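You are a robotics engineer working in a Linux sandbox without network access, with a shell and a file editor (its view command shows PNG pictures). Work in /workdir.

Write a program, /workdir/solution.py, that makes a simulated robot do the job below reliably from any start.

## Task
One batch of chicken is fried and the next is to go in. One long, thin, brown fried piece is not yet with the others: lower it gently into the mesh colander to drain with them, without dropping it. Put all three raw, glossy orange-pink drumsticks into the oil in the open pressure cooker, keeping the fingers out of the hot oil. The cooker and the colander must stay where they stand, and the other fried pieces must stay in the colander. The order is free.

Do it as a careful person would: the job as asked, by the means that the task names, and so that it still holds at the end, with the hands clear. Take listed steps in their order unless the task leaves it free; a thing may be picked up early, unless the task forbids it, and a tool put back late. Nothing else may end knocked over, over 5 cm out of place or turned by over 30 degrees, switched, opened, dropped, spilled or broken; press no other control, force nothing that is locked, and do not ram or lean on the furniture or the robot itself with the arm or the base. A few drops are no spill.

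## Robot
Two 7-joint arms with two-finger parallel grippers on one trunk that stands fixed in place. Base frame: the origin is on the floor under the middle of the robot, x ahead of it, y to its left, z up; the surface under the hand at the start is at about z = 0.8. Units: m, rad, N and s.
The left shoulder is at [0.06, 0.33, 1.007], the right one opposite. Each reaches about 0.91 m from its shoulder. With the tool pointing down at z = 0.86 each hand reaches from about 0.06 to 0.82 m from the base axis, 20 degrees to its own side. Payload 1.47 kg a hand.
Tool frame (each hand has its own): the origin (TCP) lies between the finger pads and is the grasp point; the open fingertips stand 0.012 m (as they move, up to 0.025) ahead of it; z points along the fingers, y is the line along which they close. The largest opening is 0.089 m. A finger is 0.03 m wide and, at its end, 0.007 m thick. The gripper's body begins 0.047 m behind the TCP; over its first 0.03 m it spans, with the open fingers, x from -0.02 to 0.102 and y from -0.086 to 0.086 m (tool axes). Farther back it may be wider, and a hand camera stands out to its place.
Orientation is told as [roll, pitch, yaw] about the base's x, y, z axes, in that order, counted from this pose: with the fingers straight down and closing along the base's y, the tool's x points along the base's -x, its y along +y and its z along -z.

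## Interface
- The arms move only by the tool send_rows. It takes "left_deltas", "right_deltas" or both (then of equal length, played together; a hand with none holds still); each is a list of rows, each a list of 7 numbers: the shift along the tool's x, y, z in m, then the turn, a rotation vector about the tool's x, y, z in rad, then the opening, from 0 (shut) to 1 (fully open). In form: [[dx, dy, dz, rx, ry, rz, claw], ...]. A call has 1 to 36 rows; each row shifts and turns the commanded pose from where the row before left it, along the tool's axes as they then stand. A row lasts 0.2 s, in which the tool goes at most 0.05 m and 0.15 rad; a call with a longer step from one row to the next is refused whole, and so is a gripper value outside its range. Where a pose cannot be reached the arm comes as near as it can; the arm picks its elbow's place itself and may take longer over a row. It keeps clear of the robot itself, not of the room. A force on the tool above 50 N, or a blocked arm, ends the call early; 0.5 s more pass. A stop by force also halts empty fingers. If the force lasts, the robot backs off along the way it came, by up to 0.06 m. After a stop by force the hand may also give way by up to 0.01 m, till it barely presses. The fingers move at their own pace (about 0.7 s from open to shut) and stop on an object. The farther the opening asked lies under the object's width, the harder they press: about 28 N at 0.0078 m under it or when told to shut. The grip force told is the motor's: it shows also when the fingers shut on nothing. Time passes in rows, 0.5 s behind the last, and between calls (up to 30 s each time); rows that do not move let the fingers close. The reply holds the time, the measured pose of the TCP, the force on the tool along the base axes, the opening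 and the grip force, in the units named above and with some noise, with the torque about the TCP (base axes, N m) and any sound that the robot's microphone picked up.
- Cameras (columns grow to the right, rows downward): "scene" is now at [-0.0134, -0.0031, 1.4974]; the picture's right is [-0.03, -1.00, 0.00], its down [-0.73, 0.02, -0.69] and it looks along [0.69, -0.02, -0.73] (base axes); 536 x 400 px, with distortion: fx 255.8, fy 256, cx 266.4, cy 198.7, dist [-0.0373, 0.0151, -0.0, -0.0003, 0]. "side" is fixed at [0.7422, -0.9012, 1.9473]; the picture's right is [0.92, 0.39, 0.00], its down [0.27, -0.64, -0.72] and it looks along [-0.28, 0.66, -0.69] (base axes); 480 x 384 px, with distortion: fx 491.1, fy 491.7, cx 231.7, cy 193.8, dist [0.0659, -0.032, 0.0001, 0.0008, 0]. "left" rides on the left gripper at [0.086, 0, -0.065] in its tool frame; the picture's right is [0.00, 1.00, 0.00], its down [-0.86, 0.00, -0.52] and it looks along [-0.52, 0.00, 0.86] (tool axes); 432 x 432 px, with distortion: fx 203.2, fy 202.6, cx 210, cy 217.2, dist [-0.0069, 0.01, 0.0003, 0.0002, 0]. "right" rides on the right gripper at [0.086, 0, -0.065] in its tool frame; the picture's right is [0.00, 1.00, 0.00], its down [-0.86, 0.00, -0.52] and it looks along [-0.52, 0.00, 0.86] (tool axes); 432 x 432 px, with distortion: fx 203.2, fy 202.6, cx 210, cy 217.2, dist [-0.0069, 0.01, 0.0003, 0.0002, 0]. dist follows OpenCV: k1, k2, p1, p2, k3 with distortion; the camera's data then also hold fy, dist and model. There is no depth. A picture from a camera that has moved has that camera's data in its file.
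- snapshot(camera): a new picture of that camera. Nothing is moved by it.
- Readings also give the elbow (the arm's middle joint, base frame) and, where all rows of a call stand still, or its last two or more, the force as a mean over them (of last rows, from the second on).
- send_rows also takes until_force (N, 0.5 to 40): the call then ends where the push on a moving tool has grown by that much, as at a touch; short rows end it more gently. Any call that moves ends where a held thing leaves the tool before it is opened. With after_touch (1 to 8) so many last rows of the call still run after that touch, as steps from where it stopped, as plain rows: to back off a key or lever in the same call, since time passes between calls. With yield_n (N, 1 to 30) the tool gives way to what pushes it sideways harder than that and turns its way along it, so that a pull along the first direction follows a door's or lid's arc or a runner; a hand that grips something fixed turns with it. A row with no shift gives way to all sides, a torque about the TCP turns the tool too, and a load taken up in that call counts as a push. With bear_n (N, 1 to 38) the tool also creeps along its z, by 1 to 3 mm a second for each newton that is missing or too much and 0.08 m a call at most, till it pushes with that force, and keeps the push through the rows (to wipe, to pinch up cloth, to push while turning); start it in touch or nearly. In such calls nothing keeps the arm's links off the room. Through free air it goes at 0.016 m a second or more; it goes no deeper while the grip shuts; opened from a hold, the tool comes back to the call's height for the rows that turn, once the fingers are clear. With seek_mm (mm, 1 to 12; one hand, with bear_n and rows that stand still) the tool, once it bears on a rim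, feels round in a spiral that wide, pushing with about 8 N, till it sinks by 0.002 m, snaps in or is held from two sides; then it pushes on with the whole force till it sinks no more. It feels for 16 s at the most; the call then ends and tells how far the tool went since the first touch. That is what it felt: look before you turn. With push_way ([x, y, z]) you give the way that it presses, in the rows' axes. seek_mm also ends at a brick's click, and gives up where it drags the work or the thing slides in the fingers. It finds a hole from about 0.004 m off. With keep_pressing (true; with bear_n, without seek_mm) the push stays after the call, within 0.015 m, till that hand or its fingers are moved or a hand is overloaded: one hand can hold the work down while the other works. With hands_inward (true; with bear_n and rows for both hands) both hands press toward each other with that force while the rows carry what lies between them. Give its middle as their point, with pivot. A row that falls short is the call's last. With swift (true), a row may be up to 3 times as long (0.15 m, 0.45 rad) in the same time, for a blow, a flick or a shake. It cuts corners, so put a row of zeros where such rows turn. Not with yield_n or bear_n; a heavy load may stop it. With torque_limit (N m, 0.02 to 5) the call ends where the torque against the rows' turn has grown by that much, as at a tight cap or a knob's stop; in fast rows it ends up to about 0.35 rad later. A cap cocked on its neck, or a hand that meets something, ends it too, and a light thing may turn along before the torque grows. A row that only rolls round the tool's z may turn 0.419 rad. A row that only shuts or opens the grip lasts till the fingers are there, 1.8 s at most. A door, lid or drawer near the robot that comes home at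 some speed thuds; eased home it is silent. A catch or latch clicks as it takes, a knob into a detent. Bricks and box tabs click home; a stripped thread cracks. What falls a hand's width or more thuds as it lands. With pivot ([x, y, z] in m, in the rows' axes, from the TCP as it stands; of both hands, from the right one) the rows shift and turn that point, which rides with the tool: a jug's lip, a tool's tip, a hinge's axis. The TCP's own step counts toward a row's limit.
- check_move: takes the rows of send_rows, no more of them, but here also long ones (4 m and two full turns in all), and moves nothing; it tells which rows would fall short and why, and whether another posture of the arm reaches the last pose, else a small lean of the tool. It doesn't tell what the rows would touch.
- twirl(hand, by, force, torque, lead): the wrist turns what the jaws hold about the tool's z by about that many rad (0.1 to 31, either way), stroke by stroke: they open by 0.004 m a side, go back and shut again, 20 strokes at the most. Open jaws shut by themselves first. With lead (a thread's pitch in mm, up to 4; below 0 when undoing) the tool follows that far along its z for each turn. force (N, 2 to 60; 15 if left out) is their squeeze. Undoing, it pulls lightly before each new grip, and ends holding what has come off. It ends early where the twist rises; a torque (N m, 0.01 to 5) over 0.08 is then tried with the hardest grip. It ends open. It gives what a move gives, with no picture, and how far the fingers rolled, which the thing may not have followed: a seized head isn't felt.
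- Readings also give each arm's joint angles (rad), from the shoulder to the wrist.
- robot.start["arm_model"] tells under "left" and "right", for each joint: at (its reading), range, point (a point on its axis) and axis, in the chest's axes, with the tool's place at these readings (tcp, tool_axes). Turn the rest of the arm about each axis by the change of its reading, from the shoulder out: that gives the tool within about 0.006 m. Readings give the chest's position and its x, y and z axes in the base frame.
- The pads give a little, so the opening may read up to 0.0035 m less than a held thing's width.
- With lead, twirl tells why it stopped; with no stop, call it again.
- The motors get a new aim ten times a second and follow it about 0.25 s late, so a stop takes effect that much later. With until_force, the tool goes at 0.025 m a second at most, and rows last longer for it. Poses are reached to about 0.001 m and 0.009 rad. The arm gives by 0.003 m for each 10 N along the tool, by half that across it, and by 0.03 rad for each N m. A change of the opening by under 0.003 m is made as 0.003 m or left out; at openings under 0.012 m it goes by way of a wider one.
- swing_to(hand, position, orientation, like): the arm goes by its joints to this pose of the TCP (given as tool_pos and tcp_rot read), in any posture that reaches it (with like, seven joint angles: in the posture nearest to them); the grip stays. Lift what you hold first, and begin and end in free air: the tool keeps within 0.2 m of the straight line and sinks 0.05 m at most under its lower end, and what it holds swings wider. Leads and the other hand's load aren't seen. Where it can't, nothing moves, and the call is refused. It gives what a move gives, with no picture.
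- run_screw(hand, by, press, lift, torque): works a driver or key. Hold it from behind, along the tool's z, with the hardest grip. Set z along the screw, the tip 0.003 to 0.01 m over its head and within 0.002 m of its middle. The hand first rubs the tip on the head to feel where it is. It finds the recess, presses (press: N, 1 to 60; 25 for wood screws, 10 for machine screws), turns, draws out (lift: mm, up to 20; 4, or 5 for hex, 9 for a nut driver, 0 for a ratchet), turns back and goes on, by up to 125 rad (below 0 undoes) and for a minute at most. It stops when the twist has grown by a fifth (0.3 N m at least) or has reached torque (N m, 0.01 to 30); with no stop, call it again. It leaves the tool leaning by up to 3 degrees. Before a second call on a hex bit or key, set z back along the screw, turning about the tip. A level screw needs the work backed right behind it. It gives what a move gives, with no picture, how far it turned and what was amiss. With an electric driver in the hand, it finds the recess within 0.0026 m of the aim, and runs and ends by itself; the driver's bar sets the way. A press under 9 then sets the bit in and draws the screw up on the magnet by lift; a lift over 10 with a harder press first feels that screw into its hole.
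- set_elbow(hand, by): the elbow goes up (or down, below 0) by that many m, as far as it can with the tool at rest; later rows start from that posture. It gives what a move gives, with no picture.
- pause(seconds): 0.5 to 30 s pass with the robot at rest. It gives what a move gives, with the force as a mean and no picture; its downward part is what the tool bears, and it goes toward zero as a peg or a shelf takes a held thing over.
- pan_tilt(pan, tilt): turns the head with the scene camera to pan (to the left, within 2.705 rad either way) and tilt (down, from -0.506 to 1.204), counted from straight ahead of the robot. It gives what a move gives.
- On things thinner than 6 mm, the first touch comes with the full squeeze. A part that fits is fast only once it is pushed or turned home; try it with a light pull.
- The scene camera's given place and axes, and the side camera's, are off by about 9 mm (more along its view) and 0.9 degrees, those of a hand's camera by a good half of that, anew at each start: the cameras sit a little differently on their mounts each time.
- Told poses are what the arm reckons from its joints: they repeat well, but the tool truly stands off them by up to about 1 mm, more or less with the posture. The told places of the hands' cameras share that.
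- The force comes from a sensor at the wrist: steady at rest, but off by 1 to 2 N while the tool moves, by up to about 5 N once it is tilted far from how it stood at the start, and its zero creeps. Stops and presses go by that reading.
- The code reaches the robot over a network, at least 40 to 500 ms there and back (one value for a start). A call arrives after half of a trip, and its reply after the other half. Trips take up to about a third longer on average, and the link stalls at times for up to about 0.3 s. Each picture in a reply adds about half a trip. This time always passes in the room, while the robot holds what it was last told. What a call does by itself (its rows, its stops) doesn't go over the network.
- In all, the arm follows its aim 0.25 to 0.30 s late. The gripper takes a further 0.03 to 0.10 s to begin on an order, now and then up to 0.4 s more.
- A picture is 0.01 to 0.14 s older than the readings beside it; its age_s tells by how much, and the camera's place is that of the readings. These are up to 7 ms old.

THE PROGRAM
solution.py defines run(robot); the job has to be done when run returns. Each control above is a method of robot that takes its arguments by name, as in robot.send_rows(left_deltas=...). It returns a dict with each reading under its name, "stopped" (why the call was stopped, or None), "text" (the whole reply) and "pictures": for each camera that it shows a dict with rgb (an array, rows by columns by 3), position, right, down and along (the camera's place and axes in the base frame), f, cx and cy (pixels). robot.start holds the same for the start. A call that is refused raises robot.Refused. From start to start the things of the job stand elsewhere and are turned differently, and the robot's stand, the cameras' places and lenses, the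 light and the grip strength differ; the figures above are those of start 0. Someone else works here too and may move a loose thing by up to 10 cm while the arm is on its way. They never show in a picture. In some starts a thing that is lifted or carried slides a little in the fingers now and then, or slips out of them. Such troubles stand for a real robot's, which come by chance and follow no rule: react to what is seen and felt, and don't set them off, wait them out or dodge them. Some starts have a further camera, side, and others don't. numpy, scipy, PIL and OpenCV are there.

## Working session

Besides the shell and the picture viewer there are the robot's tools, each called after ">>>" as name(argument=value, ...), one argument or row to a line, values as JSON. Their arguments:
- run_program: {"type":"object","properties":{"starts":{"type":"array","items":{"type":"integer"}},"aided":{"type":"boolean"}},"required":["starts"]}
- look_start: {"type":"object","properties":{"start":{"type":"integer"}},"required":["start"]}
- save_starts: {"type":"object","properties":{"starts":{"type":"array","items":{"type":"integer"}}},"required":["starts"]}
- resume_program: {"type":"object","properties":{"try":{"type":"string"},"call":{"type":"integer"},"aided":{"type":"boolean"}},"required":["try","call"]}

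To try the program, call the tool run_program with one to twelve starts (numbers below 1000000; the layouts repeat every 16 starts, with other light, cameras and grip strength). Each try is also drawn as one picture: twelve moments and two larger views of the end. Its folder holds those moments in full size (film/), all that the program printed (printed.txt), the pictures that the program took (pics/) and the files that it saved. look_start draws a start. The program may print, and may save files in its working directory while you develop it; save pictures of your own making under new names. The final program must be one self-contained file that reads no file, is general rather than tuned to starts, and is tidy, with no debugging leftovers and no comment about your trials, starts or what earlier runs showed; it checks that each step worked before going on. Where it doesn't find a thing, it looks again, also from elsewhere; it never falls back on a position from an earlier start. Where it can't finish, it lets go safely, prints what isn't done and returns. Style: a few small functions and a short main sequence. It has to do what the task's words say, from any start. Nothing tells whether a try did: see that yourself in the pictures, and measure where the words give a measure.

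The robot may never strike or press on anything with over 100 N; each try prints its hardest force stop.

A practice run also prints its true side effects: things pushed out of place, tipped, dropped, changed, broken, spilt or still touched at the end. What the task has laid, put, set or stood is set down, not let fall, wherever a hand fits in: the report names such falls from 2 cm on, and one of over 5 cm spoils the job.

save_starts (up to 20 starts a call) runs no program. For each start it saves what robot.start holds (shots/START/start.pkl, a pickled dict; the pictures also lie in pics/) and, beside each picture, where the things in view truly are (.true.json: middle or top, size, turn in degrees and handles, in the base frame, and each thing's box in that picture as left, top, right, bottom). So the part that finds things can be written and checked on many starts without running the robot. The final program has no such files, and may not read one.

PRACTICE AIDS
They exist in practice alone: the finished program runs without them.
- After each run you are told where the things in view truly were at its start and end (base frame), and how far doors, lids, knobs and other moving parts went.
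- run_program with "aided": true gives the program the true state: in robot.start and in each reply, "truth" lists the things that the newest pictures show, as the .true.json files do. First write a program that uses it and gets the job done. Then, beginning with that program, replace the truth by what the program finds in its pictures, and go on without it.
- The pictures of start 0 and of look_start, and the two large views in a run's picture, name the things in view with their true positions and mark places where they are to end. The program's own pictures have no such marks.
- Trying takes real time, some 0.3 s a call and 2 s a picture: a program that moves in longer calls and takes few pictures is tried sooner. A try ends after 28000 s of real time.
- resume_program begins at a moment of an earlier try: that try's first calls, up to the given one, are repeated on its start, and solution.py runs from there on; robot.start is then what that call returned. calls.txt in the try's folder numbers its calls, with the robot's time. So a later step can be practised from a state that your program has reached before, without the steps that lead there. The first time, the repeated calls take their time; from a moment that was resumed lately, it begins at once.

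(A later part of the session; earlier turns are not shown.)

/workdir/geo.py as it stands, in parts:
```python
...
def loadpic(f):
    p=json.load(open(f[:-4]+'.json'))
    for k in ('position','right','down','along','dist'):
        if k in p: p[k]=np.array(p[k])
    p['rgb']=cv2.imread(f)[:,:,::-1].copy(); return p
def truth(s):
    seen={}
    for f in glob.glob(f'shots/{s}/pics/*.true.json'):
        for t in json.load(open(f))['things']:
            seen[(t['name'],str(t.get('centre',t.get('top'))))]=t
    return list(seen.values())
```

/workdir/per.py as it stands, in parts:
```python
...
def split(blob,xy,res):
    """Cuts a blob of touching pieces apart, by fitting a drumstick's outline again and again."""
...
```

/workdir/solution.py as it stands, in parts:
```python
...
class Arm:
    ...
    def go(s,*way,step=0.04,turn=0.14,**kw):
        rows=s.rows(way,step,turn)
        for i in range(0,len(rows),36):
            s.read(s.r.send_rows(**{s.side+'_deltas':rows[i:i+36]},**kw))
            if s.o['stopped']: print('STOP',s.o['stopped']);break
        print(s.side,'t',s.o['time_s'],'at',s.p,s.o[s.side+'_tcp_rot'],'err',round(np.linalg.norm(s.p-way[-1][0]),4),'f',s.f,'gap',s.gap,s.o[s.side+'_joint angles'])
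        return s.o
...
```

```bash
cd /workdir; cp solution.py survey_collector.py; cat > core.py <<'E'
"""Puts the three raw drumsticks into the cooker's oil and the stray fried piece into the colander.

The left hand handles the raw meat and the right hand the fried piece. A pose is
[x, y, z, heading, lean_x, lean_y]: the heading is the way the hand camera stands out, and
the lean is the angle by which the fingers point away from straight down, along x and y.
"""
from dataclasses import dataclass
from itertools import combinations, product

import cv2
import numpy as np
from scipy.optimize import least_squares
from scipy.signal import fftconvolve
from scipy.spatial.transform import Rotation

COUNTER, STOVE, OIL = 0.80, 0.895, 0.955    # heights
LYING = COUNTER + 0.02                      # height of the axis of a piece on the counter
LANE_X, CARRY_Z = 0.34, 0.94                # the free lane along the counter
COOKER_RIM, COOKER_RADIUS = 1.055, 0.107
COLANDER_RIM, COLANDER_RADIUS = 0.995, 0.12
FULL_GAP, FINGERTIP = 0.0888, 0.024
NECK = 0.04                                 # from a drumstick's middle to its grip on the bone
DIP_TILT, DIP_Z = 0.5, 1.003                # meat on the cooker's floor, fingertips above the oil
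DRUMSTICKS = 3
# Half widths along a piece, from its thick end to its thin end.
OUTLINE = {'raw': ([-0.062, -0.045, -0.02, 0.028, 0.062], [0.01, 0.021, 0.025, 0.011, 0.011]),
           'fried': ([-0.058, 0.0, 0.058], [0.011, 0.015, 0.011])}


class Mishap(Exception):
    """A step did not end as it should."""


@dataclass
class Piece:
    kind: str
    xy: np.ndarray
    heading: float

    def point(self, along):
        return self.xy + along * unit(self.heading)

    def covers(self, xy, margin=0.0):
        along, across = (xy - self.xy) @ unit(self.heading), (xy - self.xy) @ unit(self.heading + np.pi / 2)
        places, widths = OUTLINE[self.kind]
        return (abs(along) < places[-1] + margin) & (abs(across) < np.interp(along, places, widths) + margin)


@dataclass
class Kitchen:
    cooker: np.ndarray
    colander: np.ndarray
    pile: np.ndarray = None     # the fried pieces' middle, from the colander's
    frying: np.ndarray = None   # places that meat takes up in the oil, from the cooker's middle


# ---------------------------------------------------------------- geometry

def unit(angle):
    return np.array([np.cos(angle), np.sin(angle)])


def wrap(angle):
    return (angle + np.pi) % (2 * np.pi) - np.pi


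def length(vectors):
    return np.linalg.norm(vectors, axis=-1)


def grid(centre, half, step):
    axes = [c + step * np.arange(-round(h / step), round(h / step) + 1)
            for c, h in zip(centre, np.broadcast_to(half, 2))]
    return np.stack(np.meshgrid(*axes, indexing='ij'), -1)


def pose_at(xy, z, heading=0.0, tilt=0.0, roll=0.0):
    """Tilt leans the fingers along the heading, roll to the left of it."""
    return np.r_[xy, z, heading, tilt * unit(heading) + roll * unit(heading + np.pi / 2)]


def at_height(pose, z):
    return np.r_[pose[:2], z, pose[3:]]


def tool_axes(pose):
    turn = Rotation.from_rotvec([pose[5], -pose[4], 0]) * Rotation.from_rotvec([0, 0, pose[3]])
    return turn.as_matrix() * [1, -1, -1]


def hand_outline(pose, gap):
    """Points on the fingers, knuckles, body, wrist and camera of a hand at this pose."""
    finger, knuckle = gap / 2 + 0.008, 0.054 + 0.36 * gap
    boxes = [((-0.015, 0.015), (gap / 2, finger), (-0.04, FINGERTIP)),
             ((-0.015, 0.015), (-gap / 2, -finger), (-0.04, FINGERTIP)),
             ((-0.018, 0.018), (-knuckle, knuckle), (-0.075, -0.04)),
             ((-0.058, 0.0), (-0.02, 0.02), (-0.125, -0.078)),
             ((-0.04, 0.04), (-0.052, 0.052), (-0.22, -0.1)),
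             ((0.0, 0.102), (-0.025, 0.025), (-0.08, -0.047))]
    shares = np.array(list(product((0, 0.5, 1), (0, 0.5, 1), np.linspace(0, 1, 5))))
    points = np.vstack([low + shares * (high - low) for low, high in np.transpose(boxes, (0, 2, 1))])
    return pose[:3] + points @ tool_axes(pose).T


# ---------------------------------------------------------------- seeing

def camera_axes(pic):
    return np.column_stack([pic['right'], pic['down'], pic['along']])


def lens(pic):
    matrix = [[pic['f'], 0, pic['cx']], [0, pic.get('fy', pic['f']), pic['cy']], [0, 0, 1]]
    return np.array(matrix, float), np.array(pic.get('dist', np.zeros(5)), float)


def remounted(pic, mount):
    """The picture with its camera shifted by mount[:3] and turned by mount[3:]."""
    axes = camera_axes(pic)
    right, down, along = (axes @ Rotation.from_rotvec(mount[3:]).as_matrix()).T
    return {**pic, 'position': pic['position'] + axes @ mount[:3], 'right': right, 'down': down, 'along': along}


def on_counter(pic, sights):
    rays = sights @ camera_axes(pic).T
    return pic['position'][:2] + rays[:, :2] * (COUNTER - pic['position'][2]) / rays[:, 2:]


def fit_mount(pics):
    """How the camera sits on its mount, such that the pictures agree on the counter's grain."""
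    views, pairs = [], []
    for pic in pics:
        grey = np.uint8(255 * np.sqrt(pic['rgb'].mean(2) / 255))
        marks, looks = cv2.SIFT_create(contrastThreshold=0.01).detectAndCompute(grey, None)
        sights = cv2.undistortPoints(cv2.KeyPoint_convert(marks)[:, None], *lens(pic))[:, 0]
        views.append((pic, np.c_[sights, np.ones(len(sights))], looks))
    for (a, sights_a, looks_a), (b, sights_b, looks_b) in combinations(views, 2):
        matches = cv2.BFMatcher(crossCheck=True).match(looks_a, looks_b)
        sights_a, sights_b = sights_a[[m.queryIdx for m in matches]], sights_b[[m.trainIdx for m in matches]]
        near = length(on_counter(a, sights_a) - on_counter(b, sights_b)) < 0.04
        pairs.append((a, sights_a[near], b, sights_b[near]))

    def misfit(mount):
        gaps = [on_counter(remounted(a, mount), u) - on_counter(remounted(b, mount), v) for a, u, b, v in pairs]
        return np.r_[np.vstack(gaps).ravel(), 0.2 * mount[:3], 0.1 * mount[3:]]

    mount = np.zeros(6)
    for scale in (0.008, 0.002):
        mount = least_squares(misfit, mount, loss='cauchy', f_scale=scale, x_scale=0.01).x
    return mount


def from_above(pic, image, xy, z):
    """The image's values at the places xy of the plane at height z; nan where the hand hides them."""
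    local = (np.dstack([xy, np.full(xy.shape[:2], z)]) - pic['position']) @ camera_axes(pic)
    x, y = np.clip(local[..., :2] / np.maximum(local[..., 2:], 1e-3), -1.3, 1.3).transpose(2, 0, 1)
    matrix, (k1, k2, *_) = lens(pic)
    gain = 1 + k1 * (x * x + y * y) + k2 * (x * x + y * y) ** 2
    u, v = matrix[0, 0] * gain * x + matrix[0, 2], matrix[1, 1] * gain * y + matrix[1, 2]
    values = cv2.remap(np.float32(image), np.float32(u), np.float32(v), cv2.INTER_LINEAR, borderValue=np.nan)
    return np.where((y > 0.8) | ((y > 0.14) & (abs(x) > 0.3)), np.nan, values)


def redness(pic):
    """How red each pixel is, with the colour cast taken out; yellow does not count."""
    rgb = cv2.GaussianBlur(np.float32(pic['rgb']), (0, 0), 0.6)
    total = rgb.sum(2)
    shares = rgb / (total[..., None] + 1)
    grey = (np.ptp(shares, axis=2) < 0.13) & (total > 60) & (total < 650)
    if grey.sum() > 500:
        rgb /= 3 * np.median(shares[grey], 0)
    r, g, b = rgb.transpose(2, 0, 1) / (rgb.sum(2) + 30)
    return np.where(g - b < 0.21, r - g, 0)


def as_piece(points, red, step):
    """The piece that a red patch is: a drumstick tapers to its bone, the fried piece does not."""
    axis = np.linalg.eigh(np.cov(points.T))[1][:, 1]
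    for _ in range(3):
        along = points @ axis
        thin, thick = sorted([points[along < along.min() + 0.045], points[along > along.max() - 0.045]], key=len)
        axis = thin.mean(0) - thick.mean(0)
        axis /= length(axis) + 1e-9
    low, high = np.percentile((points - thin.mean(0)) @ axis, [0.3, 99.7])
    width, taper = len(thick) * step ** 2 / 0.045, len(thick) / len(thin)
    if taper > 1.4 and 0.033 < width < 0.06 and red > 0.14:
        kind = 'raw'
    elif taper < 1.3 and width < 0.036 and red < 0.205:
        kind = 'fried'
    else:
        return None
    middle = thin.mean(0) + axis * (low + high) / 2
    return Piece(kind, middle, np.arctan2(axis[1], axis[0])) if 0.095 < high - low < 0.15 else None


def find_pieces(pic, kitchen, step=0.002):
    """The whole pieces that the picture shows on the counter."""
    xy = grid((LANE_X, pic['position'][1]), (0.24, 0.45), step)
    red = from_above(pic, redness(pic), xy, LYING)
    hidden = cv2.dilate(np.uint8(np.isnan(red)), np.ones((5, 5)), borderValue=1) > 0
    red = np.nan_to_num(red)
    peak = cv2.dilate(cv2.GaussianBlur(red, (0, 0), 1.5), np.ones((15, 15)))
    found = []
    for share in (0.5, 0.62, 0.74):
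        meat = cv2.medianBlur(np.uint8(red > np.maximum(0.07, share * peak)), 5)
        meat = cv2.morphologyEx(meat, cv2.MORPH_OPEN, cv2.getStructuringElement(cv2.MORPH_ELLIPSE, (7, 7)))
        count, labels = cv2.connectedComponents(meat)
        for patch in (labels == k for k in range(1, count)):
            if 0.0018 < patch.sum() * step ** 2 < 0.0075 and not hidden[patch].any():
                piece = as_piece(xy[patch], np.median(red[patch]), step)
                if piece and all(length(piece.xy - other.xy) > 0.03 for other in found):
                    found.append(piece)
    return [piece for piece in found if piece.xy[0] < kitchen.colander[0] - 0.1]


def find_rim(pics, z, radius, centre, half, step=0.002):
    """The middle of the round rim of this height and size, or None where the pictures show none."""
    xy = grid(centre, half + radius, step)
    offsets = grid((0, 0), radius + 0.01, step) @ [1, 1j]
    band = abs(abs(offsets) - radius) < 0.006
    ring = band * np.exp(-2j * np.angle(offsets)) / band.sum()
    scores = []
    for pic in pics:
        grey = cv2.GaussianBlur(from_above(pic, np.log(pic['rgb'].mean(2) + 25), xy, z), (0, 0), 1.0)
        dx, dy = np.nan_to_num(np.gradient(grey))
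        scores.append(fftconvolve((dx + 1j * dy) ** 2 / (dx ** 2 + dy ** 2 + 0.02 ** 2), ring, 'same').real)
    score = np.mean(scores, 0) * (abs(xy - centre) <= half).all(2)
    return xy.reshape(-1, 2)[score.argmax()] if score.max() > 0.3 else None


def find_cooker(pics, near, half):
    return find_rim(pics, COOKER_RIM, COOKER_RADIUS + 0.004, near, half)


def find_colander(pics, near, half):
    return find_rim(pics, COLANDER_RIM, COLANDER_RADIUS, near, half)


def meat_in(pic, centre, radius, step=0.004):
    """The places in a vessel that meat takes up, from the vessel's middle."""
    offsets = grid((0, 0), radius, step)
    red = np.nan_to_num(from_above(pic, redness(pic), centre + offsets, OIL))
    return offsets[(cv2.medianBlur(np.uint8(red > 0.08), 3) > 0) & (length(offsets) < radius)]


# ---------------------------------------------------------------- moving

class Hand:
    def __init__(self, robot, side):
        self.robot, self.side, self.sign = robot, side, 1 if side == 'left' else -1
        self.mount, self.opening = np.zeros(6), FULL_GAP
        self.read(robot.start)

    def bearing(self, position):
        """The way from the shoulder; the wrist turns half a turn to either side of it."""
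        return np.arctan2(position[1] - 0.33 * self.sign, position[0] - 0.06)

    def read(self, reply):
        position = reply[f'{self.side}_tool_pos']
        axes = Rotation.from_euler('xyz', reply[f'{self.side}_tcp_rot']).as_matrix() * [-1, 1, -1]
        lean = np.arccos(np.clip(-axes[2, 2], -1, 1)) * unit(np.arctan2(axes[1, 2], axes[0, 2]))
        x, y, _ = Rotation.from_rotvec([-lean[1], lean[0], 0]).apply(axes[:, 0])
        wound = self.bearing(position) + self.sign * reply[f'{self.side}_joint angles'][6]
        self.pose = np.r_[position, wound + wrap(np.arctan2(y, x) - wound), lean]
        self.gap = reply[f'{self.side}_finger_gap']

    def rows(self, poses, step, turn):
        """Rows through the poses, which turn the wrist the way that it can go."""
        way = [self.pose]
        for pose in poses:
            bearing = self.bearing(pose)
            if length(pose[:2] - way[-1][:2]) < 0.05 and abs(wrap(pose[3] - way[-1][3])) < 0.4:
                bearing = way[-1][3]
            change = np.r_[pose[:3], bearing + wrap(pose[3] - bearing), pose[4:]] - way[-1]
            count = int(max(length(change[:3]) / step, (abs(change[3]) + length(change[4:])) / turn)) + 1
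            way += [way[-1] + change * k / count for k in range(1, count + 1)]
        return [np.r_[(b - a)[:3] @ tool_axes(a), Rotation.from_matrix(tool_axes(a).T @ tool_axes(b)).as_rotvec(),
                      self.opening / FULL_GAP].tolist() for a, b in zip(way, way[1:])]

    def send(self, rows, **options):
        """Plays the rows; returns why they were stopped, or None."""
        for first in range(0, len(rows), 36):
            reply = self.robot.send_rows(**{f'{self.side}_deltas': rows[first:first + 36]}, **options)
            self.read(reply)
            if reply['stopped']:
                return reply['stopped']
        return None

    def move(self, *poses, step=0.04):
        stopped = self.send(self.rows(poses, step, 0.14))
        if stopped or length(self.pose[:3] - poses[-1][:3]) > 0.008:
            raise Mishap(stopped or 'the hand fell short of its aim')

    def route(self, pose):
        """The way to a pose: up, into the lane, along it while turning, and out again."""
        start = at_height(self.pose, max(self.pose[2], CARRY_Z))
        return [start, np.r_[LANE_X, start[1:]], np.r_[LANE_X, pose[1:]], pose]

    def travel(self, pose):
        self.move(*self.route(pose))

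    def reaches(self, pose):
        rows = self.rows([*self.route(at_height(pose, CARRY_Z)), pose], 0.15, 0.5)
        reply = self.robot.check_move(**{f'{self.side}_deltas': rows})
        return 'short' not in reply['text']

    def lower(self, z, force, step=0.005):
        """Goes straight down to z, or to a touch; returns by how much it stayed above z."""
        self.send(self.rows([at_height(self.pose, z)], step, 0.14), until_force=force)
        return self.pose[2] - z

    def set_opening(self, opening):
        self.opening = min(opening, FULL_GAP)
        self.send([[0, 0, 0, 0, 0, 0, self.opening / FULL_GAP]])

    def holds(self):
        return self.opening == 0 and self.gap > 0.008

    def look(self):
        return remounted(self.robot.snapshot(camera=self.side)['pictures'][self.side], self.mount)


def park(hand):
    hand.travel(pose_at((LANE_X, 0.52 * hand.sign), 1.18))


def calibrate(hand):
    """Finds the camera's mounting error from views of the counter at several turns of the hand."""
    pics = [remounted(hand.robot.start['pictures'][hand.side], hand.mount)]
    turn = np.sign(hand.pose[3])
    for z, heading in ((1.05, 1.9 * turn), (1.0, 0.8 * turn), (1.2, -0.4 * turn)):
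        hand.travel(pose_at((LANE_X, 0.24 * hand.sign + 0.05 * turn), z, heading, 0.25))
        pics.append(hand.look())
    hand.mount = fit_mount(pics)


def find_kitchen(hand):
    """Looks down on the stove from pairs of places, till the cooker and the colander are found."""
    for y in (0.12, 0.35, -0.1):
        pics = []
        for aside in (0.08, -0.08):
            hand.move(pose_at((0.5, y + aside), 1.25, tilt=0.55))
            pics.append(hand.look())
        cooker, colander = find_cooker(pics, (0.62, y), 0.25), find_colander(pics, (0.62, y), 0.25)
        if cooker is not None and colander is not None and length(cooker - colander) > 0.2:
            pile = meat_in(pics[1], colander, 0.09)
            if len(pile) > 100:
                return Kitchen(cooker, colander, pile.mean(0), np.zeros((0, 2)))
    raise Mishap('the cooker and the colander were not found')


# ---------------------------------------------------------------- taking a piece

def survey(hand, kind, kitchen):
    """The pieces on the counter, from the first place that shows one of this kind."""
    hand.opening = FULL_GAP
    for y in (0.2, 0.45, -0.1):
        hand.travel(pose_at((LANE_X + 0.02, y * hand.sign), 1.2))
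        pieces = find_pieces(hand.look(), kitchen)
        if any(piece.kind == kind for piece in pieces):
            return pieces
    return []


def is_clear(points, kitchen, others, margin=0.008):
    """Whether the points stay clear of the stove, the vessels and the other pieces."""
    xy, z = points[:, :2], points[:, 2] - margin
    blocked = (xy[:, 0] > kitchen.colander[0] - 0.105 - margin) & (z < STOVE)
    blocked |= (length(xy - kitchen.colander) < COLANDER_RADIUS + margin) & (z < COLANDER_RIM)
    blocked |= (length(xy - kitchen.cooker) < COOKER_RADIUS + 0.02 + margin) & (z < COOKER_RIM)
    for piece in others:
        blocked |= piece.covers(xy, margin / 2) & (z < LYING + 0.02)
    return not blocked.any()


@dataclass
class Grip:
    pose: np.ndarray
    along: float    # where on the piece, from its middle toward its thin end
    width: float
    opening: float


def plan_grip(hand, piece, others, kitchen):
    """The best grip that is clear and within reach. A drumstick is best held by its bone, with the
    camera on that side; failing that it is taken by the meat, to be laid down better."""
    if piece.kind == 'raw':
        holds = [(NECK, 0.021, 0.0), (-0.015, 0.046, np.pi), (-0.015, 0.046, 0.0)]
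    else:
        holds = sorted([(0.0, 0.028, 0.0), (0.0, 0.028, np.pi)],
                       key=lambda hold: abs(wrap(piece.heading + hold[2] - hand.bearing(piece.xy))))
    for (along, width, flip), roll, skew in product(holds, (0, 0.15, -0.15, 0.3, -0.3), (0, 0.2, -0.2)):
        pose, opening = pose_at(piece.point(along), LYING, piece.heading + flip + skew, roll=roll), width + 0.032
        lift = COUNTER + (0.005 if piece.kind == 'raw' else 0.009) - hand_outline(pose, opening)[:, 2].min()
        pose[:3] -= tool_axes(pose)[:, 2] * lift / np.cos(roll)
        if (abs(wrap(pose[3] - hand.bearing(pose))) < 3.0
                and is_clear(hand_outline(pose, opening), kitchen, others) and hand.reaches(pose)):
            return Grip(pose, along, width, opening)
    raise Mishap(f'no clear grip on the {piece.kind} piece')


def aim(hand, piece, others, kitchen):
    """Brings the hand over the piece, following it if it has been moved; returns the grip."""
    grip = plan_grip(hand, piece, others, kitchen)
    for _ in range(3):
        hand.travel(at_height(grip.pose, CARRY_Z))
        seen = sorted(find_pieces(hand.look(), kitchen), key=lambda other: length(other.xy - piece.xy))
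        if not seen or seen[0].kind != piece.kind or length(seen[0].xy - piece.xy) > 0.12:
            break
        earlier, piece = piece, seen[0]
        others = seen[1:] + [other for other in others if all(length(other.xy - s.xy) > 0.04 for s in seen)]
        grip = plan_grip(hand, piece, others, kitchen)
        if length(piece.xy - earlier.xy) < 0.02 and abs(wrap(grip.pose[3] - hand.pose[3])) < 0.35:
            return grip
    raise Mishap(f'the {piece.kind} piece is not where it was')


def take(hand, grip):
    hand.opening = grip.opening
    hand.move(at_height(grip.pose, CARRY_Z), at_height(grip.pose, grip.pose[2] + 0.05))
    if hand.lower(grip.pose[2], force=5) > 0.006:
        raise Mishap('the fingers met something on their way down')
    hand.set_opening(0)
    if abs(hand.gap - grip.width) > 0.009:
        hand.set_opening(grip.opening)
        raise Mishap('the fingers did not close on the piece as planned')
    hand.move(at_height(hand.pose, CARRY_Z), step=0.025)
    if not hand.holds():
        raise Mishap('the piece slipped out')


def let_go(hand, clear_z):
    hand.set_opening(hand.gap + 0.018)
    hand.move(at_height(hand.pose, hand.pose[2] + 0.03), step=0.015)
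    hand.move(at_height(hand.pose, clear_z))


def lay_down(hand, near, others):
    """Sets the held piece on a free spot of the lane, across the arm's way, where it is easy to take."""
    spots = grid((LANE_X - 0.01, near[1]), (0.04, 0.2), 0.02).reshape(-1, 2)
    cost = length(spots - near)
    for piece in others:
        cost += 10 * np.maximum(0, (0.15 if piece.kind == 'raw' else 0.18) - length(spots - piece.xy))
    spot = spots[cost.argmin()]
    side = np.sign(hand.pose[3] - hand.bearing(hand.pose))
    hand.travel(pose_at(spot, CARRY_Z, hand.bearing(spot) + side * np.pi / 2))
    hand.lower(LYING, force=3)
    let_go(hand, CARRY_Z)


# ---------------------------------------------------------------- putting it in its place

def cooker_slot(frying):
    """The dipping pose, from the cooker's middle, that fits and gives the meat the most room."""
    slots = []
    for heading, along, across in product(np.linspace(-0.9, 0.9, 13), (0.01, 0.025, 0.04), np.linspace(-0.03, 0.03, 7)):
        pose = pose_at(along * unit(heading) + across * unit(heading + np.pi / 2), DIP_Z, heading, DIP_TILT)
        points = hand_outline(pose, 0.04)
        meat = pose[:2] - np.outer((0.04, 0.06, 0.08), unit(heading))
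        if (length(points[points[:, 2] < COOKER_RIM + 0.008, :2]).max() < COOKER_RADIUS - 0.012
                and length(meat).max() < COOKER_RADIUS - 0.03):
            room = length(meat[:, None] - frying).min() if len(frying) else meat[1, 1]
            slots.append((room, pose))
    return max(slots, key=lambda slot: slot[0])[1]


def into_cooker(hand, kitchen):
    """Dips the drumstick meat first and lets go of its bone above the oil."""
    entry = at_height(cooker_slot(kitchen.frying), COOKER_RIM + 0.115)
    hand.travel(entry + np.r_[kitchen.cooker, 0, 0, 0, 0])
    cooker = find_cooker([hand.look()], kitchen.cooker, 0.11)
    if cooker is None:
        raise Mishap('the cooker is not under the hand')
    kitchen.cooker = cooker
    hand.move(entry + np.r_[cooker, 0, 0, 0, 0])
    hand.lower(DIP_Z + 0.03, force=4)
    if hand.lower(DIP_Z, force=5, step=0.002) > 0.028 or not hand.holds():
        raise Mishap('the drumstick did not go down to the oil')
    let_go(hand, entry[2])


def count_frying(hand, kitchen):
    """Looks into the cooker; tells whether there is more meat in the oil than before."""
    hand.opening = FULL_GAP
    hand.move(at_height(hand.pose, COOKER_RIM + 0.115), pose_at(kitchen.cooker - (0.07, 0), 1.19, tilt=0.5))
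    before, kitchen.frying = kitchen.frying, meat_in(hand.look(), kitchen.cooker, COOKER_RADIUS - 0.005)
    return len(kitchen.frying) > len(before) + 50


def into_colander(hand, kitchen):
    """Lowers the fried piece till it lies on the others."""
    entry = pose_at(kitchen.pile / 2, COLANDER_RIM + 0.11, -np.pi / 2, roll=0.22)
    hand.travel(entry + np.r_[kitchen.colander, 0, 0, 0, 0])
    colander = find_colander([hand.look()], kitchen.colander, 0.11)
    if colander is None:
        raise Mishap('the colander is not under the hand')
    kitchen.colander = colander
    hand.move(entry + np.r_[colander, 0, 0, 0, 0])
    hand.lower(COLANDER_RIM + 0.02, force=3)
    hand.lower(COLANDER_RIM - 0.05, force=2, step=0.0015)
    if hand.pose[2] > COLANDER_RIM + 0.015 or not hand.holds():
        raise Mishap('the fried piece did not go down into the colander')
    let_go(hand, entry[2])


def transfer(hand, kind, count, kitchen):
    """Takes pieces of this kind to their vessel, starting afresh after a mishap; returns how many got there."""
    done = 0
    for attempt in range(count + 7):
        pieces = survey(hand, kind, kitchen) if done < count else []
        if not pieces:
            break
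        choice = sorted((piece for piece in pieces if piece.kind == kind), key=lambda piece: piece.xy[0])
        piece = choice[0]
        others = [other for other in pieces if other is not piece]
        try:
            grip = aim(hand, piece, others, kitchen)
            take(hand, grip)
            if kind == 'fried':
                into_colander(hand, kitchen)
                done += 1
            elif grip.along == NECK:
                into_cooker(hand, kitchen)
                done += count_frying(hand, kitchen)
            else:
                lay_down(hand, piece.xy, others)
        except Mishap as mishap:
            print(f'Starting afresh: {mishap}')
            hand.move(at_height(hand.pose, 1.17 if hand.pose[0] > 0.5 else max(hand.pose[2], CARRY_Z)))
            if hand.holds():
                lay_down(hand, piece.xy, others)
    park(hand)
    return done


def run(robot):
    left, right = Hand(robot, 'left'), Hand(robot, 'right')
    calibrate(right)
    park(right)
    calibrate(left)
    kitchen = find_kitchen(left)
    frying = transfer(left, 'raw', DRUMSTICKS, kitchen)
    draining = transfer(right, 'fried', 1, kitchen)
    print(f'{frying} of {DRUMSTICKS} drumsticks in the oil, {draining} of 1 fried piece in the colander')
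E
cat > dev.py <<'E'


# ==== DEV ====
import functools, traceback
np.set_printoptions(precision=3, suppress=True, linewidth=200)
_log = open('log.txt', 'w')
_T = [0.0, 0]
def LOG(*a): print(f'[{_T[1]} {_T[0]:.0f}s]', *a, file=_log, flush=True)
def _short(x):
    if isinstance(x, np.ndarray) and x.size > 12: return f'arr{x.shape}'
    if isinstance(x, Kitchen): return f'K({x.cooker} {x.colander} {x.pile})'
    if isinstance(x, Piece): return f'{x.kind}{x.xy}@{np.degrees(x.heading):.0f}'
    if isinstance(x, list): return '[' + ', '.join(map(_short, x)) + ']'
    return str(x)
def _trace(name):
    f = globals()[name]
    @functools.wraps(f)
    def g(*a, **k):
        try: r = f(*a, **k)
        except Mishap as m:
            LOG(name, 'MISHAP', m); raise
        LOG(name, '->', _short(r)); return r
    globals()[name] = g
for _n in 'fit_mount find_pieces find_rim meat_in plan_grip take lay_down cooker_slot into_cooker into_colander find_kitchen'.split():
    if _n in globals(): _trace(_n)
class _Spy:
    def __init__(s, r): s._r = r; s.start = r.start; s.Refused = r.Refused
    def __getattr__(s, name):
        def call(**k):
            o = getattr(s._r, name)(**k); _T[1] += 1; _T[0] = o.get('time_s', _T[0])
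            side = 'left' if 'left_deltas' in k else 'right'
            if name == 'send_rows':
                LOG(' ', side[0], len(k[side + '_deltas']), 'uf' if 'until_force' in k else '', np.array(o[side + '_tool_pos']), np.round(o[side + '_tcp_rot'], 2), 'gap', o[side + '_finger_gap'], 'F', np.round(o[side + '_force'], 1), 'j7', o[side + '_joint angles'][6], (o['stopped'] or '')[:110], [l for l in o['text'].split('\n') if 'sound' in l.lower() or 'hear' in l.lower()] or '')
            elif name == 'check_move': LOG('  check', {a: b for a, b in o.items() if b and a not in ('truth', 'pictures')})
            elif name == 'snapshot' and 'truth' in o:
                LOG('  truth', *[f"{t['name'][:4]}{np.array(t['centre'])}@{t.get('yaw', 0):.0f}" for t in o['truth'] if t['name'].startswith(('mari', 'long'))])
            return o
        return call
_run = run
def run(robot):
    try: _run(_Spy(robot))
    except Exception: LOG(traceback.format_exc()); raise
E
cat core.py dev.py > solution.py; python3 - <<'E'
import core,geo,glob,numpy as np,time
np.set_printoptions(precision=3,suppress=True)
for s in (100,101,106,107,108,110,111):
    T=geo.truth(s%16);yc=[t for t in T if t['name']=='colander'][0]['top'][1]
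    P=[geo.loadpic(f) for f in sorted(glob.glob(f'runs/005_start{s}/pics/*_left.png'))]
    m=core.fit_mount(P);p=core.remounted(P[-1],m)
    a,b=core.find_cooker([p],(0.62,0.12),0.25),core.find_colander([p],(0.62,0.12),0.25)
    pile=core.meat_in(p,b,0.09);K=core.Kitchen(a,b)
    print(s,a-[0.672,yc+0.242],b-[0.609,yc],len(pile),pile.mean(0),len(core.meat_in(p,a,0.102)),[(q.kind,q.xy) for q in core.find_pieces(core.remounted(P[1],m),K)])
t=time.time();a=core.cooker_slot(np.zeros((0,2)));print(a,time.time()-t)
g=core.grid((0,0),0.1,0.004).reshape(-1,2);f=core.Piece('raw',a[:2]-0.037*core.unit(a[3]),a[3]).covers(g)
b=core.cooker_slot(g[f]);print(b);f|=core.Piece('raw',b[:2]-0.037*core.unit(b[3]),b[3]).covers(g);print(core.cooker_slot(g[f]))
E
```

```text
100 [0.    0.002] [ 0.003 -0.   ] 1250 [-0.002  0.005] 0 [('raw', array([0.273, 0.314])), ('raw', array([0.342, 0.096]))]
101 [-0.002  0.   ] [-0.001 -0.   ] 1230 [-0.001  0.005] 0 [('raw', array([0.241, 0.381])), ('raw', array([0.333, 0.245])), ('raw', array([0.396, 0.421]))]
106 [0.002 0.   ] [ 0.003 -0.   ] 1252 [-0.002  0.004] 0 [('raw', array([0.215, 0.123])), ('raw', array([0.427, 0.286]))]
107 [ 0.    -0.002] [ 0.003 -0.002] 1255 [-0.002  0.004] 0 [('raw', array([0.237, 0.483])), ('raw', array([0.347, 0.177])), ('raw', array([0.398, 0.416]))]
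108 [-0.002 -0.002] [ 0.001 -0.002] 1246 [-0.001  0.005] 0 [('raw', array([0.243, 0.228])), ('raw', array([0.387, 0.391]))]
110 [-0.002  0.   ] [ 0.001 -0.002] 1243 [-0.001  0.005] 0 [('raw', array([0.245, 0.374])), ('raw', array([0.395, 0.155])), ('raw', array([0.421, 0.308]))]
111 [0. 0.] [0.001 0.002] 1257 [-0.002  0.005] 0 [('raw', array([0.316, 0.305])), ('raw', array([0.37 , 0.157]))]
[ 0.014 -0.002  1.003 -0.9    0.311 -0.392] 0.02629542350769043
[ 0.013 -0.005  1.003  0.45   0.45   0.217]
[0.008 0.011 1.003 0.15  0.494 0.075]
```

```bash
cd /workdir; sed -i 's/room = length(meat\[:, None\] - frying).min() if/room = length(meat[:, None] - frying).min(1).mean() if/' core.py; cat core.py dev.py > solution.py; python3 - <<'E'
import core,numpy as np
np.set_printoptions(precision=3,suppress=True)
a=core.cooker_slot(np.zeros((0,2)));print(a)
g=core.grid((0,0),0.1,0.004).reshape(-1,2);f=core.Piece('raw',a[:2]-0.037*core.unit(a[3]),a[3]).covers(g)
b=core.cooker_slot(g[f]);print(b);f|=core.Piece('raw',b[:2]-0.037*core.unit(b[3]),b[3]).covers(g);print(core.cooker_slot(g[f]))
E
```

```text
[ 0.014 -0.002  1.003 -0.9    0.311 -0.392]
[ 0.014 -0.003  1.003  0.6    0.413  0.282]
[ 0.01  -0.001  1.003 -0.15   0.494 -0.075]
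```

>>> run_program(
  starts=[4],
  aided=true,
)

```text
start 4: the program ran to its end; ended at 439 s after 220 calls; force stops 0; side effects: fried broken; picture: runs/006_start4/film.png
truly, at the start (base frame, m): long fried chicken piece middle [0.351, -0.336, 0.819], turned -90.0 degrees; colander top [0.609, -0.002, 0.916], turned -90.0 degrees; marinated drumstick middle [0.341, 0.094, 0.822], turned 38.0 degrees; cooker top [0.672, 0.24, 0.935], turned -83.0 degrees; marinated drumstick middle [0.271, 0.309, 0.82], turned -87.0 degrees; marinated drumstick middle [0.307, -0.046, 0.82], turned 147.0 degrees; fried drumstick middle [0.565, -0.012, 0.936], turned -90.0 degrees; pressure cooker middle [0.664, 0.303, 0.993], turned -83.0 degrees
truly, at the end (base frame, m): long fried chicken piece middle [0.621, 0.0, 0.975], turned 104.0 degrees; colander top [0.609, -0.002, 0.916], turned -90.0 degrees; marinated drumstick middle [0.341, 0.094, 0.822], turned 38.0 degrees; cooker top [0.672, 0.24, 0.935], turned -83.0 degrees; marinated drumstick middle [0.69, 0.251, 0.955], turned -48.0 degrees; marinated drumstick middle [0.249, -0.136, 0.82], turned 24.0 degrees; steel plate middle [0.35, -0.341, 0.811], turned -90.0 degrees; egg bowl middle [0.565, -0.56, 0.835], turned -90.0 degrees; raw chicken plate middle [0.535, 0.535, 0.809], turned -90.0 degrees; skimmer middle [0.33, 0.673, 0.802], turned -90.0 degrees
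truly, parts that move: right burner knob turns from 0 (shut) to 170 (open) degrees: -0 at the start, -0 to -0 on the way, -0 at the end; middle burner knob turns from 0 (shut) to 170 (open) degrees: -0 at the start, -0 to -0 on the way, -0 at the end; left burner knob turns from 0 (shut) to 170 (open) degrees: -0 at the start, -0 to -0 on the way, -0 at the end; left pan cupboard door turns from 0 (shut) to 108 (open) degrees: 0 at the start, 0 to 0 on the way, 0 at the end
Starting afresh: the cooker is not under the hand
Starting afresh: the cooker is not under the hand
Starting afresh: the cooker is not under the hand
Starting afresh: the cooker is not under the hand
Starting afresh: the cooker is not under the hand
Starting afresh: the cooker is not under the hand
Starting afresh: the cooker is not under the hand
Starting afresh: the cooker is not under the hand
Starting afresh: the cooker is not under the hand
1 of 3 drumsticks in the oil, 1 of 1 fried piece in the colander
```

```bash
cd /workdir; grep -n "check" runs/006_start4/log.txt | head -2 | cut -c1-400; sed -n 1,75p runs/006_start4/log.txt | cut -c1-190 | grep -v check | tail -62; echo ...; tail -26 runs/006_start4/log.txt | cut -c1-220 | grep -v check
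```

```text
27:[20 31s]   check {'text': 'every row is in reach'}
32:[23 35s]   check {'text': 'every row is in reach'}
[9 17s]   truth long[ 0.351 -0.336  0.819]@-90 mari[0.341 0.094 0.822]@38 mari[0.271 0.309 0.82 ]@-87 mari[ 0.307 -0.046  0.82 ]@147
[10 21s]   l 13  [0.34  0.19  1.001] [-0.    0.25  2.34] gap 0.0887 F [-0.2  0.1  0.1] j7 -0.471  
[11 21s]   truth long[ 0.351 -0.336  0.819]@-90 mari[0.341 0.094 0.822]@38 mari[0.271 0.309 0.82 ]@-87 mari[ 0.307 -0.046  0.82 ]@147
[12 24s]   l 14  [0.34 0.19 1.2 ] [-0.    0.25 -2.74] gap 0.0887 F [0.3 0.3 0.2] j7 0.686  
[13 24s]   truth long[ 0.351 -0.336  0.819]@-90 mari[0.341 0.094 0.822]@38 mari[0.271 0.309 0.82 ]@-87 mari[ 0.307 -0.046  0.82 ]@147
[13 24s] fit_mount -> [ 0.005 -0.002 -0.002  0.001 -0.001 -0.008]
[14 27s]   l 6  [0.501 0.2   1.25 ] [ 0.    0.55 -3.14] gap 0.0887 F [ 0.3  0.2 -0.6] j7 0.274  
[15 27s]   truth long[ 0.351 -0.336  0.819]@-90 mari[0.341 0.094 0.822]@38 mari[0.271 0.309 0.82 ]@-87 mari[ 0.307 -0.046  0.82 ]@147
[16 28s]   l 4  [0.499 0.039 1.25 ] [ 0.    0.55 -3.14] gap 0.0887 F [0.1 0.  0.2] j7 0.703  
[17 28s]   truth long[ 0.351 -0.336  0.819]@-90 mari[0.341 0.094 0.822]@38 mari[0.271 0.309 0.82 ]@-87 mari[ 0.307 -0.046  0.82 ]@147
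[17 28s] find_rim -> [0.674 0.238]
[17 28s] find_rim -> [0.612 0.   ]
[17 28s] meat_in -> arr(1263, 2)
[17 28s] find_kitchen -> K([0.674 0.238] [0.612 0.   ] [-0.002  0.003])
[18 31s]   l 11  [0.361 0.202 1.2  ] [ 0.   -0.    3.14] gap 0.0887 F [ 0.2  0.  -0.1] j7 0.316  
[19 31s]   truth long[ 0.351 -0.336  0.819]@-90 mari[0.341 0.094 0.822]@38 mari[0.271 0.309 0.82 ]@-87 mari[ 0.307 -0.046  0.82 ]@147
[19 31s] find_pieces -> [raw[0.274 0.307]@-85, raw[ 0.316 -0.037]@139, raw[0.345 0.095]@37]
[20 31s] plan_grip -> Grip(pose=array([ 0.277,  0.268,  0.829, -1.484,  0.   ,  0.   ]), along=0.04, width=0.021, opening=0.053000000000000005)
[21 35s]   l 15  [0.277 0.269 0.94 ] [-0.01 -0.    1.66] gap 0.0887 F [-0.1 -0.1 -0.2] j7 -1.084  
[22 35s]   truth long[ 0.351 -0.336  0.819]@-90 mari[0.341 0.094 0.822]@38 mari[0.271 0.309 0.82 ]@-87 mari[ 0.307 -0.046  0.82 ]@147
[22 35s] find_pieces -> [raw[0.271 0.309]@-88]
[23 35s] plan_grip -> Grip(pose=array([ 0.272,  0.27 ,  0.829, -1.542,  0.   ,  0.   ]), along=0.04, width=0.021, opening=0.053000000000000005)
[24 36s]   l 3  [0.272 0.268 0.879] [0.01 0.   1.6 ] gap 0.0529 F [0.  0.2 0. ] j7 -1.133  
[25 39s]   l 10 uf [0.272 0.27  0.829] [0.01 0.   1.6 ] gap 0.0529 F [ 0.4  0.1 -0.2] j7 -1.134  
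[26 40s]   l 1  [0.272 0.269 0.829] [0.  0.  1.6] gap 0.0207 F [ 0.  -0.1 -0.2] j7 -1.134  
[27 42s]   l 5  [0.272 0.269 0.94 ] [0.  0.  1.6] gap 0.0207 F [ 0.4  0.1 -1.1] j7 -1.133  
[27 42s] take -> None
[27 42s] cooker_slot -> [ 0.014 -0.002  1.003 -0.9    0.311 -0.392]
[28 47s]   l 21  [0.688 0.234 1.171] [-0.    0.5   2.24] gap 0.0207 F [ 0.1  0.2 -1.1] j7 -0.993  
[29 47s]   truth long[ 0.351 -0.336  0.819]@-90 mari[0.341 0.094 0.822]@38 mari[0.669 0.259 1.145]@-49 mari[ 0.307 -0.046  0.82 ]@147
[29 47s] find_rim -> None
[29 47s] into_cooker MISHAP the cooker is not under the hand
[30 49s]   l 1  [0.688 0.234 1.169] [-0.    0.5   2.24] gap 0.0207 F [-0.2  0.2 -0.8] j7 -0.995  
[31 54s]   l 22  [0.291 0.308 0.939] [-0.    0.    1.48] gap 0.0207 F [ 0.1  0.1 -1.2] j7 -1.328  
[32 59s]   l 24 uf [0.291 0.307 0.829] [ 0.   -0.    1.48] gap 0.0207 F [-0.3  0.3  0.2] j7 -1.321 stopped in row 24 (left hand): the force on the tool changed by as much as was asked; the c
[33 60s]   l 1  [0.291 0.307 0.829] [ 0.   -0.    1.48] gap 0.0393 F [ 0.1 -0.2 -0.1] j7 -1.321  
[34 61s]   l 3  [0.29  0.307 0.859] [ 0.   -0.    1.48] gap 0.0393 F [ 0.   0.2 -0.3] j7 -1.323  
[35 62s]   l 3  [0.291 0.308 0.94 ] [ 0.   -0.    1.48] gap 0.0393 F [ 0.2 -0.1 -0.3] j7 -1.328  
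[35 62s] lay_down -> None
[36 66s]   l 16  [0.359 0.201 1.202] [0.   0.   3.14] gap 0.0887 F [-0.5  0.1  0.1] j7 0.319  
[37 66s]   truth long[ 0.351 -0.336  0.819]@-90 mari[0.341 0.094 0.822]@38 mari[0.297 0.348 0.82 ]@-92 mari[ 0.307 -0.046  0.82 ]@147
[37 66s] find_pieces -> [raw[ 0.316 -0.038]@140, raw[0.299 0.346]@-91, raw[0.346 0.095]@37]
[38 66s] plan_grip -> Grip(pose=array([ 0.298,  0.306,  0.829, -1.583,  0.   , -0.   ]), along=0.04, width=0.021, opening=0.053000000000000005)
[39 71s]   l 16  [0.299 0.306 0.939] [-0.    0.01  1.56] gap 0.0887 F [-0.1 -0.3 -0.2] j7 -1.264  
[40 71s]   truth long[ 0.351 -0.336  0.819]@-90 mari[0.341 0.094 0.822]@38 mari[0.297 0.348 0.82 ]@-92 mari[ 0.307 -0.046  0.82 ]@147
[40 71s] find_pieces -> [raw[0.297 0.348]@-94]
[41 71s] plan_grip -> Grip(pose=array([ 0.294,  0.308,  0.829, -1.643,  0.   , -0.   ]), along=0.04, width=0.021, opening=0.053000000000000005)
[42 72s]   l 3  [0.294 0.307 0.879] [ 0.  -0.   1.5] gap 0.0529 F [ 0.   0.  -0.1] j7 -1.311  
[43 74s]   l 10 uf [0.293 0.308 0.829] [ 0.  -0.   1.5] gap 0.0529 F [ 0.1 -0.1  0.1] j7 -1.309  
[44 76s]   l 1  [0.293 0.308 0.829] [ 0.  -0.   1.5] gap 0.0213 F [-0.1  0.6 -0.1] j7 -1.309  
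[45 77s]   l 5  [0.294 0.308 0.94 ] [ 0.  -0.   1.5] gap 0.0213 F [-0.1  0.  -1.3] j7 -1.318  
[45 77s] take -> None
[45 77s] cooker_slot -> [ 0.014 -0.002  1.003 -0.9    0.311 -0.392]
[46 83s]   l 21  [0.687 0.236 1.172] [0.   0.5  2.24] gap 0.0213 F [ 0.1  0.3 -0.9] j7 -1.002  
[47 83s]   truth long[ 0.351 -0.336  0.819]@-90 mari[0.341 0.094 0.822]@38 mari[0.669 0.261 1.145]@-49 mari[ 0.307 -0.046  0.82 ]@147
[47 83s] find_rim -> None
[47 83s] into_cooker MISHAP the cooker is not under the hand
[48 84s]   l 1  [0.688 0.237 1.168] [0.   0.5  2.24] gap 0.0213 F [ 0.   0.  -0.8] j7 -1.007  
[49 89s]   l 20  [0.29  0.344 0.939] [-0.   -0.    1.65] gap 0.0213 F [ 0.1  0.3 -1.1] j7 -1.269  
[50 95s]   l 24 uf [0.291 0.344 0.829] [-0.   -0.    1.65] gap 0.0213 F [-0.3  0.6  0.3] j7 -1.251 stopped in row 24 (left hand): the force on the tool changed by as much as was asked; the c
[51 96s]   l 1  [0.291 0.344 0.829] [-0.   -0.    1.65] gap 0.0393 F [-0.2  0.3 -0.1] j7 -1.251  
[52 97s]   l 3  [0.29  0.344 0.86 ] [-0.   -0.    1.65] gap 0.0393 F [-0.3  0.1 -0.2] j7 -1.255  
...
[202 405s]   r 12  [ 0.361 -0.198  1.2  ] [ 0.   -0.   -3.14] gap 0.0887 F [0.4 0.5 0.1] j7 0.215  
[203 405s]   truth long[ 0.351 -0.336  0.819]@-90 mari[0.341 0.094 0.822]@38 mari[0.69  0.251 0.955]@-48 mari[ 0.249 -0.136  0.82 ]@24
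[203 405s] find_pieces -> [raw[ 0.252 -0.142]@19, raw[0.343 0.086]@31, fried[ 0.35  -0.337]@67]
[204 405s] plan_grip -> Grip(pose=array([ 0.35 , -0.337,  0.833,  1.165,  0.   ,  0.   ]), along=0.0, width=0.028, opening=0.06)
[205 408s]   r 12  [ 0.35  -0.338  0.939] [-0.    0.   -1.98] gap 0.0887 F [0.2 0.3 0. ] j7 -1.152  
[206 408s]   truth long[ 0.351 -0.336  0.819]@-90 mari[0.341 0.094 0.822]@38 mari[0.69  0.251 0.955]@-48 mari[ 0.249 -0.136  0.82 ]@24
[206 408s] find_pieces -> [fried[ 0.35  -0.336]@67]
[207 408s] plan_grip -> Grip(pose=array([ 0.35 , -0.336,  0.833,  1.163,  0.   ,  0.   ]), along=0.0, width=0.028, opening=0.06)
[208 410s]   r 3  [ 0.351 -0.336  0.884] [-0.    0.   -1.98] gap 0.06 F [0.1 0.5 0.2] j7 -1.147  
[209 412s]   r 11 uf [ 0.35  -0.336  0.832] [ 0.    0.   -1.98] gap 0.06 F [0.4 0.2 0.5] j7 -1.148  
[210 414s]   r 1  [ 0.351 -0.336  0.832] [ 0.   -0.01 -1.98] gap 0.0292 F [-0.7  0.7  2.8] j7 -1.138  
[211 416s]   r 5  [ 0.35  -0.337  0.939] [ 0.   -0.01 -1.98] gap 0.0281 F [ 0.   0.1 -1.1] j7 -1.15  
[211 416s] take -> None
[212 422s]   r 31  [0.61  0.    1.108] [-0.22 -0.01  1.57] gap 0.0269 F [ 0.1  0.3 -1. ] j7 1.803  
[213 422s]   truth long[0.616 0.    1.096]@112 mari[0.341 0.094 0.822]@38 mari[0.69  0.251 0.955]@-48 mari[ 0.249 -0.136  0.82 ]@24
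[213 422s] find_rim -> [0.608 0.002]
[214 423s]   r 1  [0.607 0.003 1.105] [-0.22  0.    1.57] gap 0.0269 F [-0.1  0.1 -0.8] j7 1.813  
[215 428s]   r 18 uf [0.607 0.004 1.014] [-0.22  0.    1.57] gap 0.0269 F [ 0.1  0.1 -0.3] j7 1.747  
[216 431s]   r 36 uf [0.608 0.003 0.999] [-0.22  0.    1.57] gap 0.0269 F [0.1 0.1 0.1] j7 1.735 stopped in row 14 (right hand): the force on the tool changed by as much as was asked; the commanded pose now  
[217 432s]   r 1  [0.607 0.003 0.999] [-0.22  0.    1.57] gap 0.0449 F [ 0.2  0.3 -0.1] j7 1.735  
[218 433s]   r 2  [0.607 0.003 1.029] [-0.22  0.    1.57] gap 0.0449 F [ 0.1  0.3 -0.1] j7 1.752  
[219 434s]   r 2  [0.608 0.003 1.104] [-0.22  0.    1.57] gap 0.0449 F [-0.1  0.4 -0.5] j7 1.803  
[219 434s] into_colander -> None
[220 439s]   r 23  [ 0.34  -0.52   1.182] [ 0.   -0.    3.14] gap 0.0449 F [-0.1  0.3 -0.1] j7 -0.463  
```

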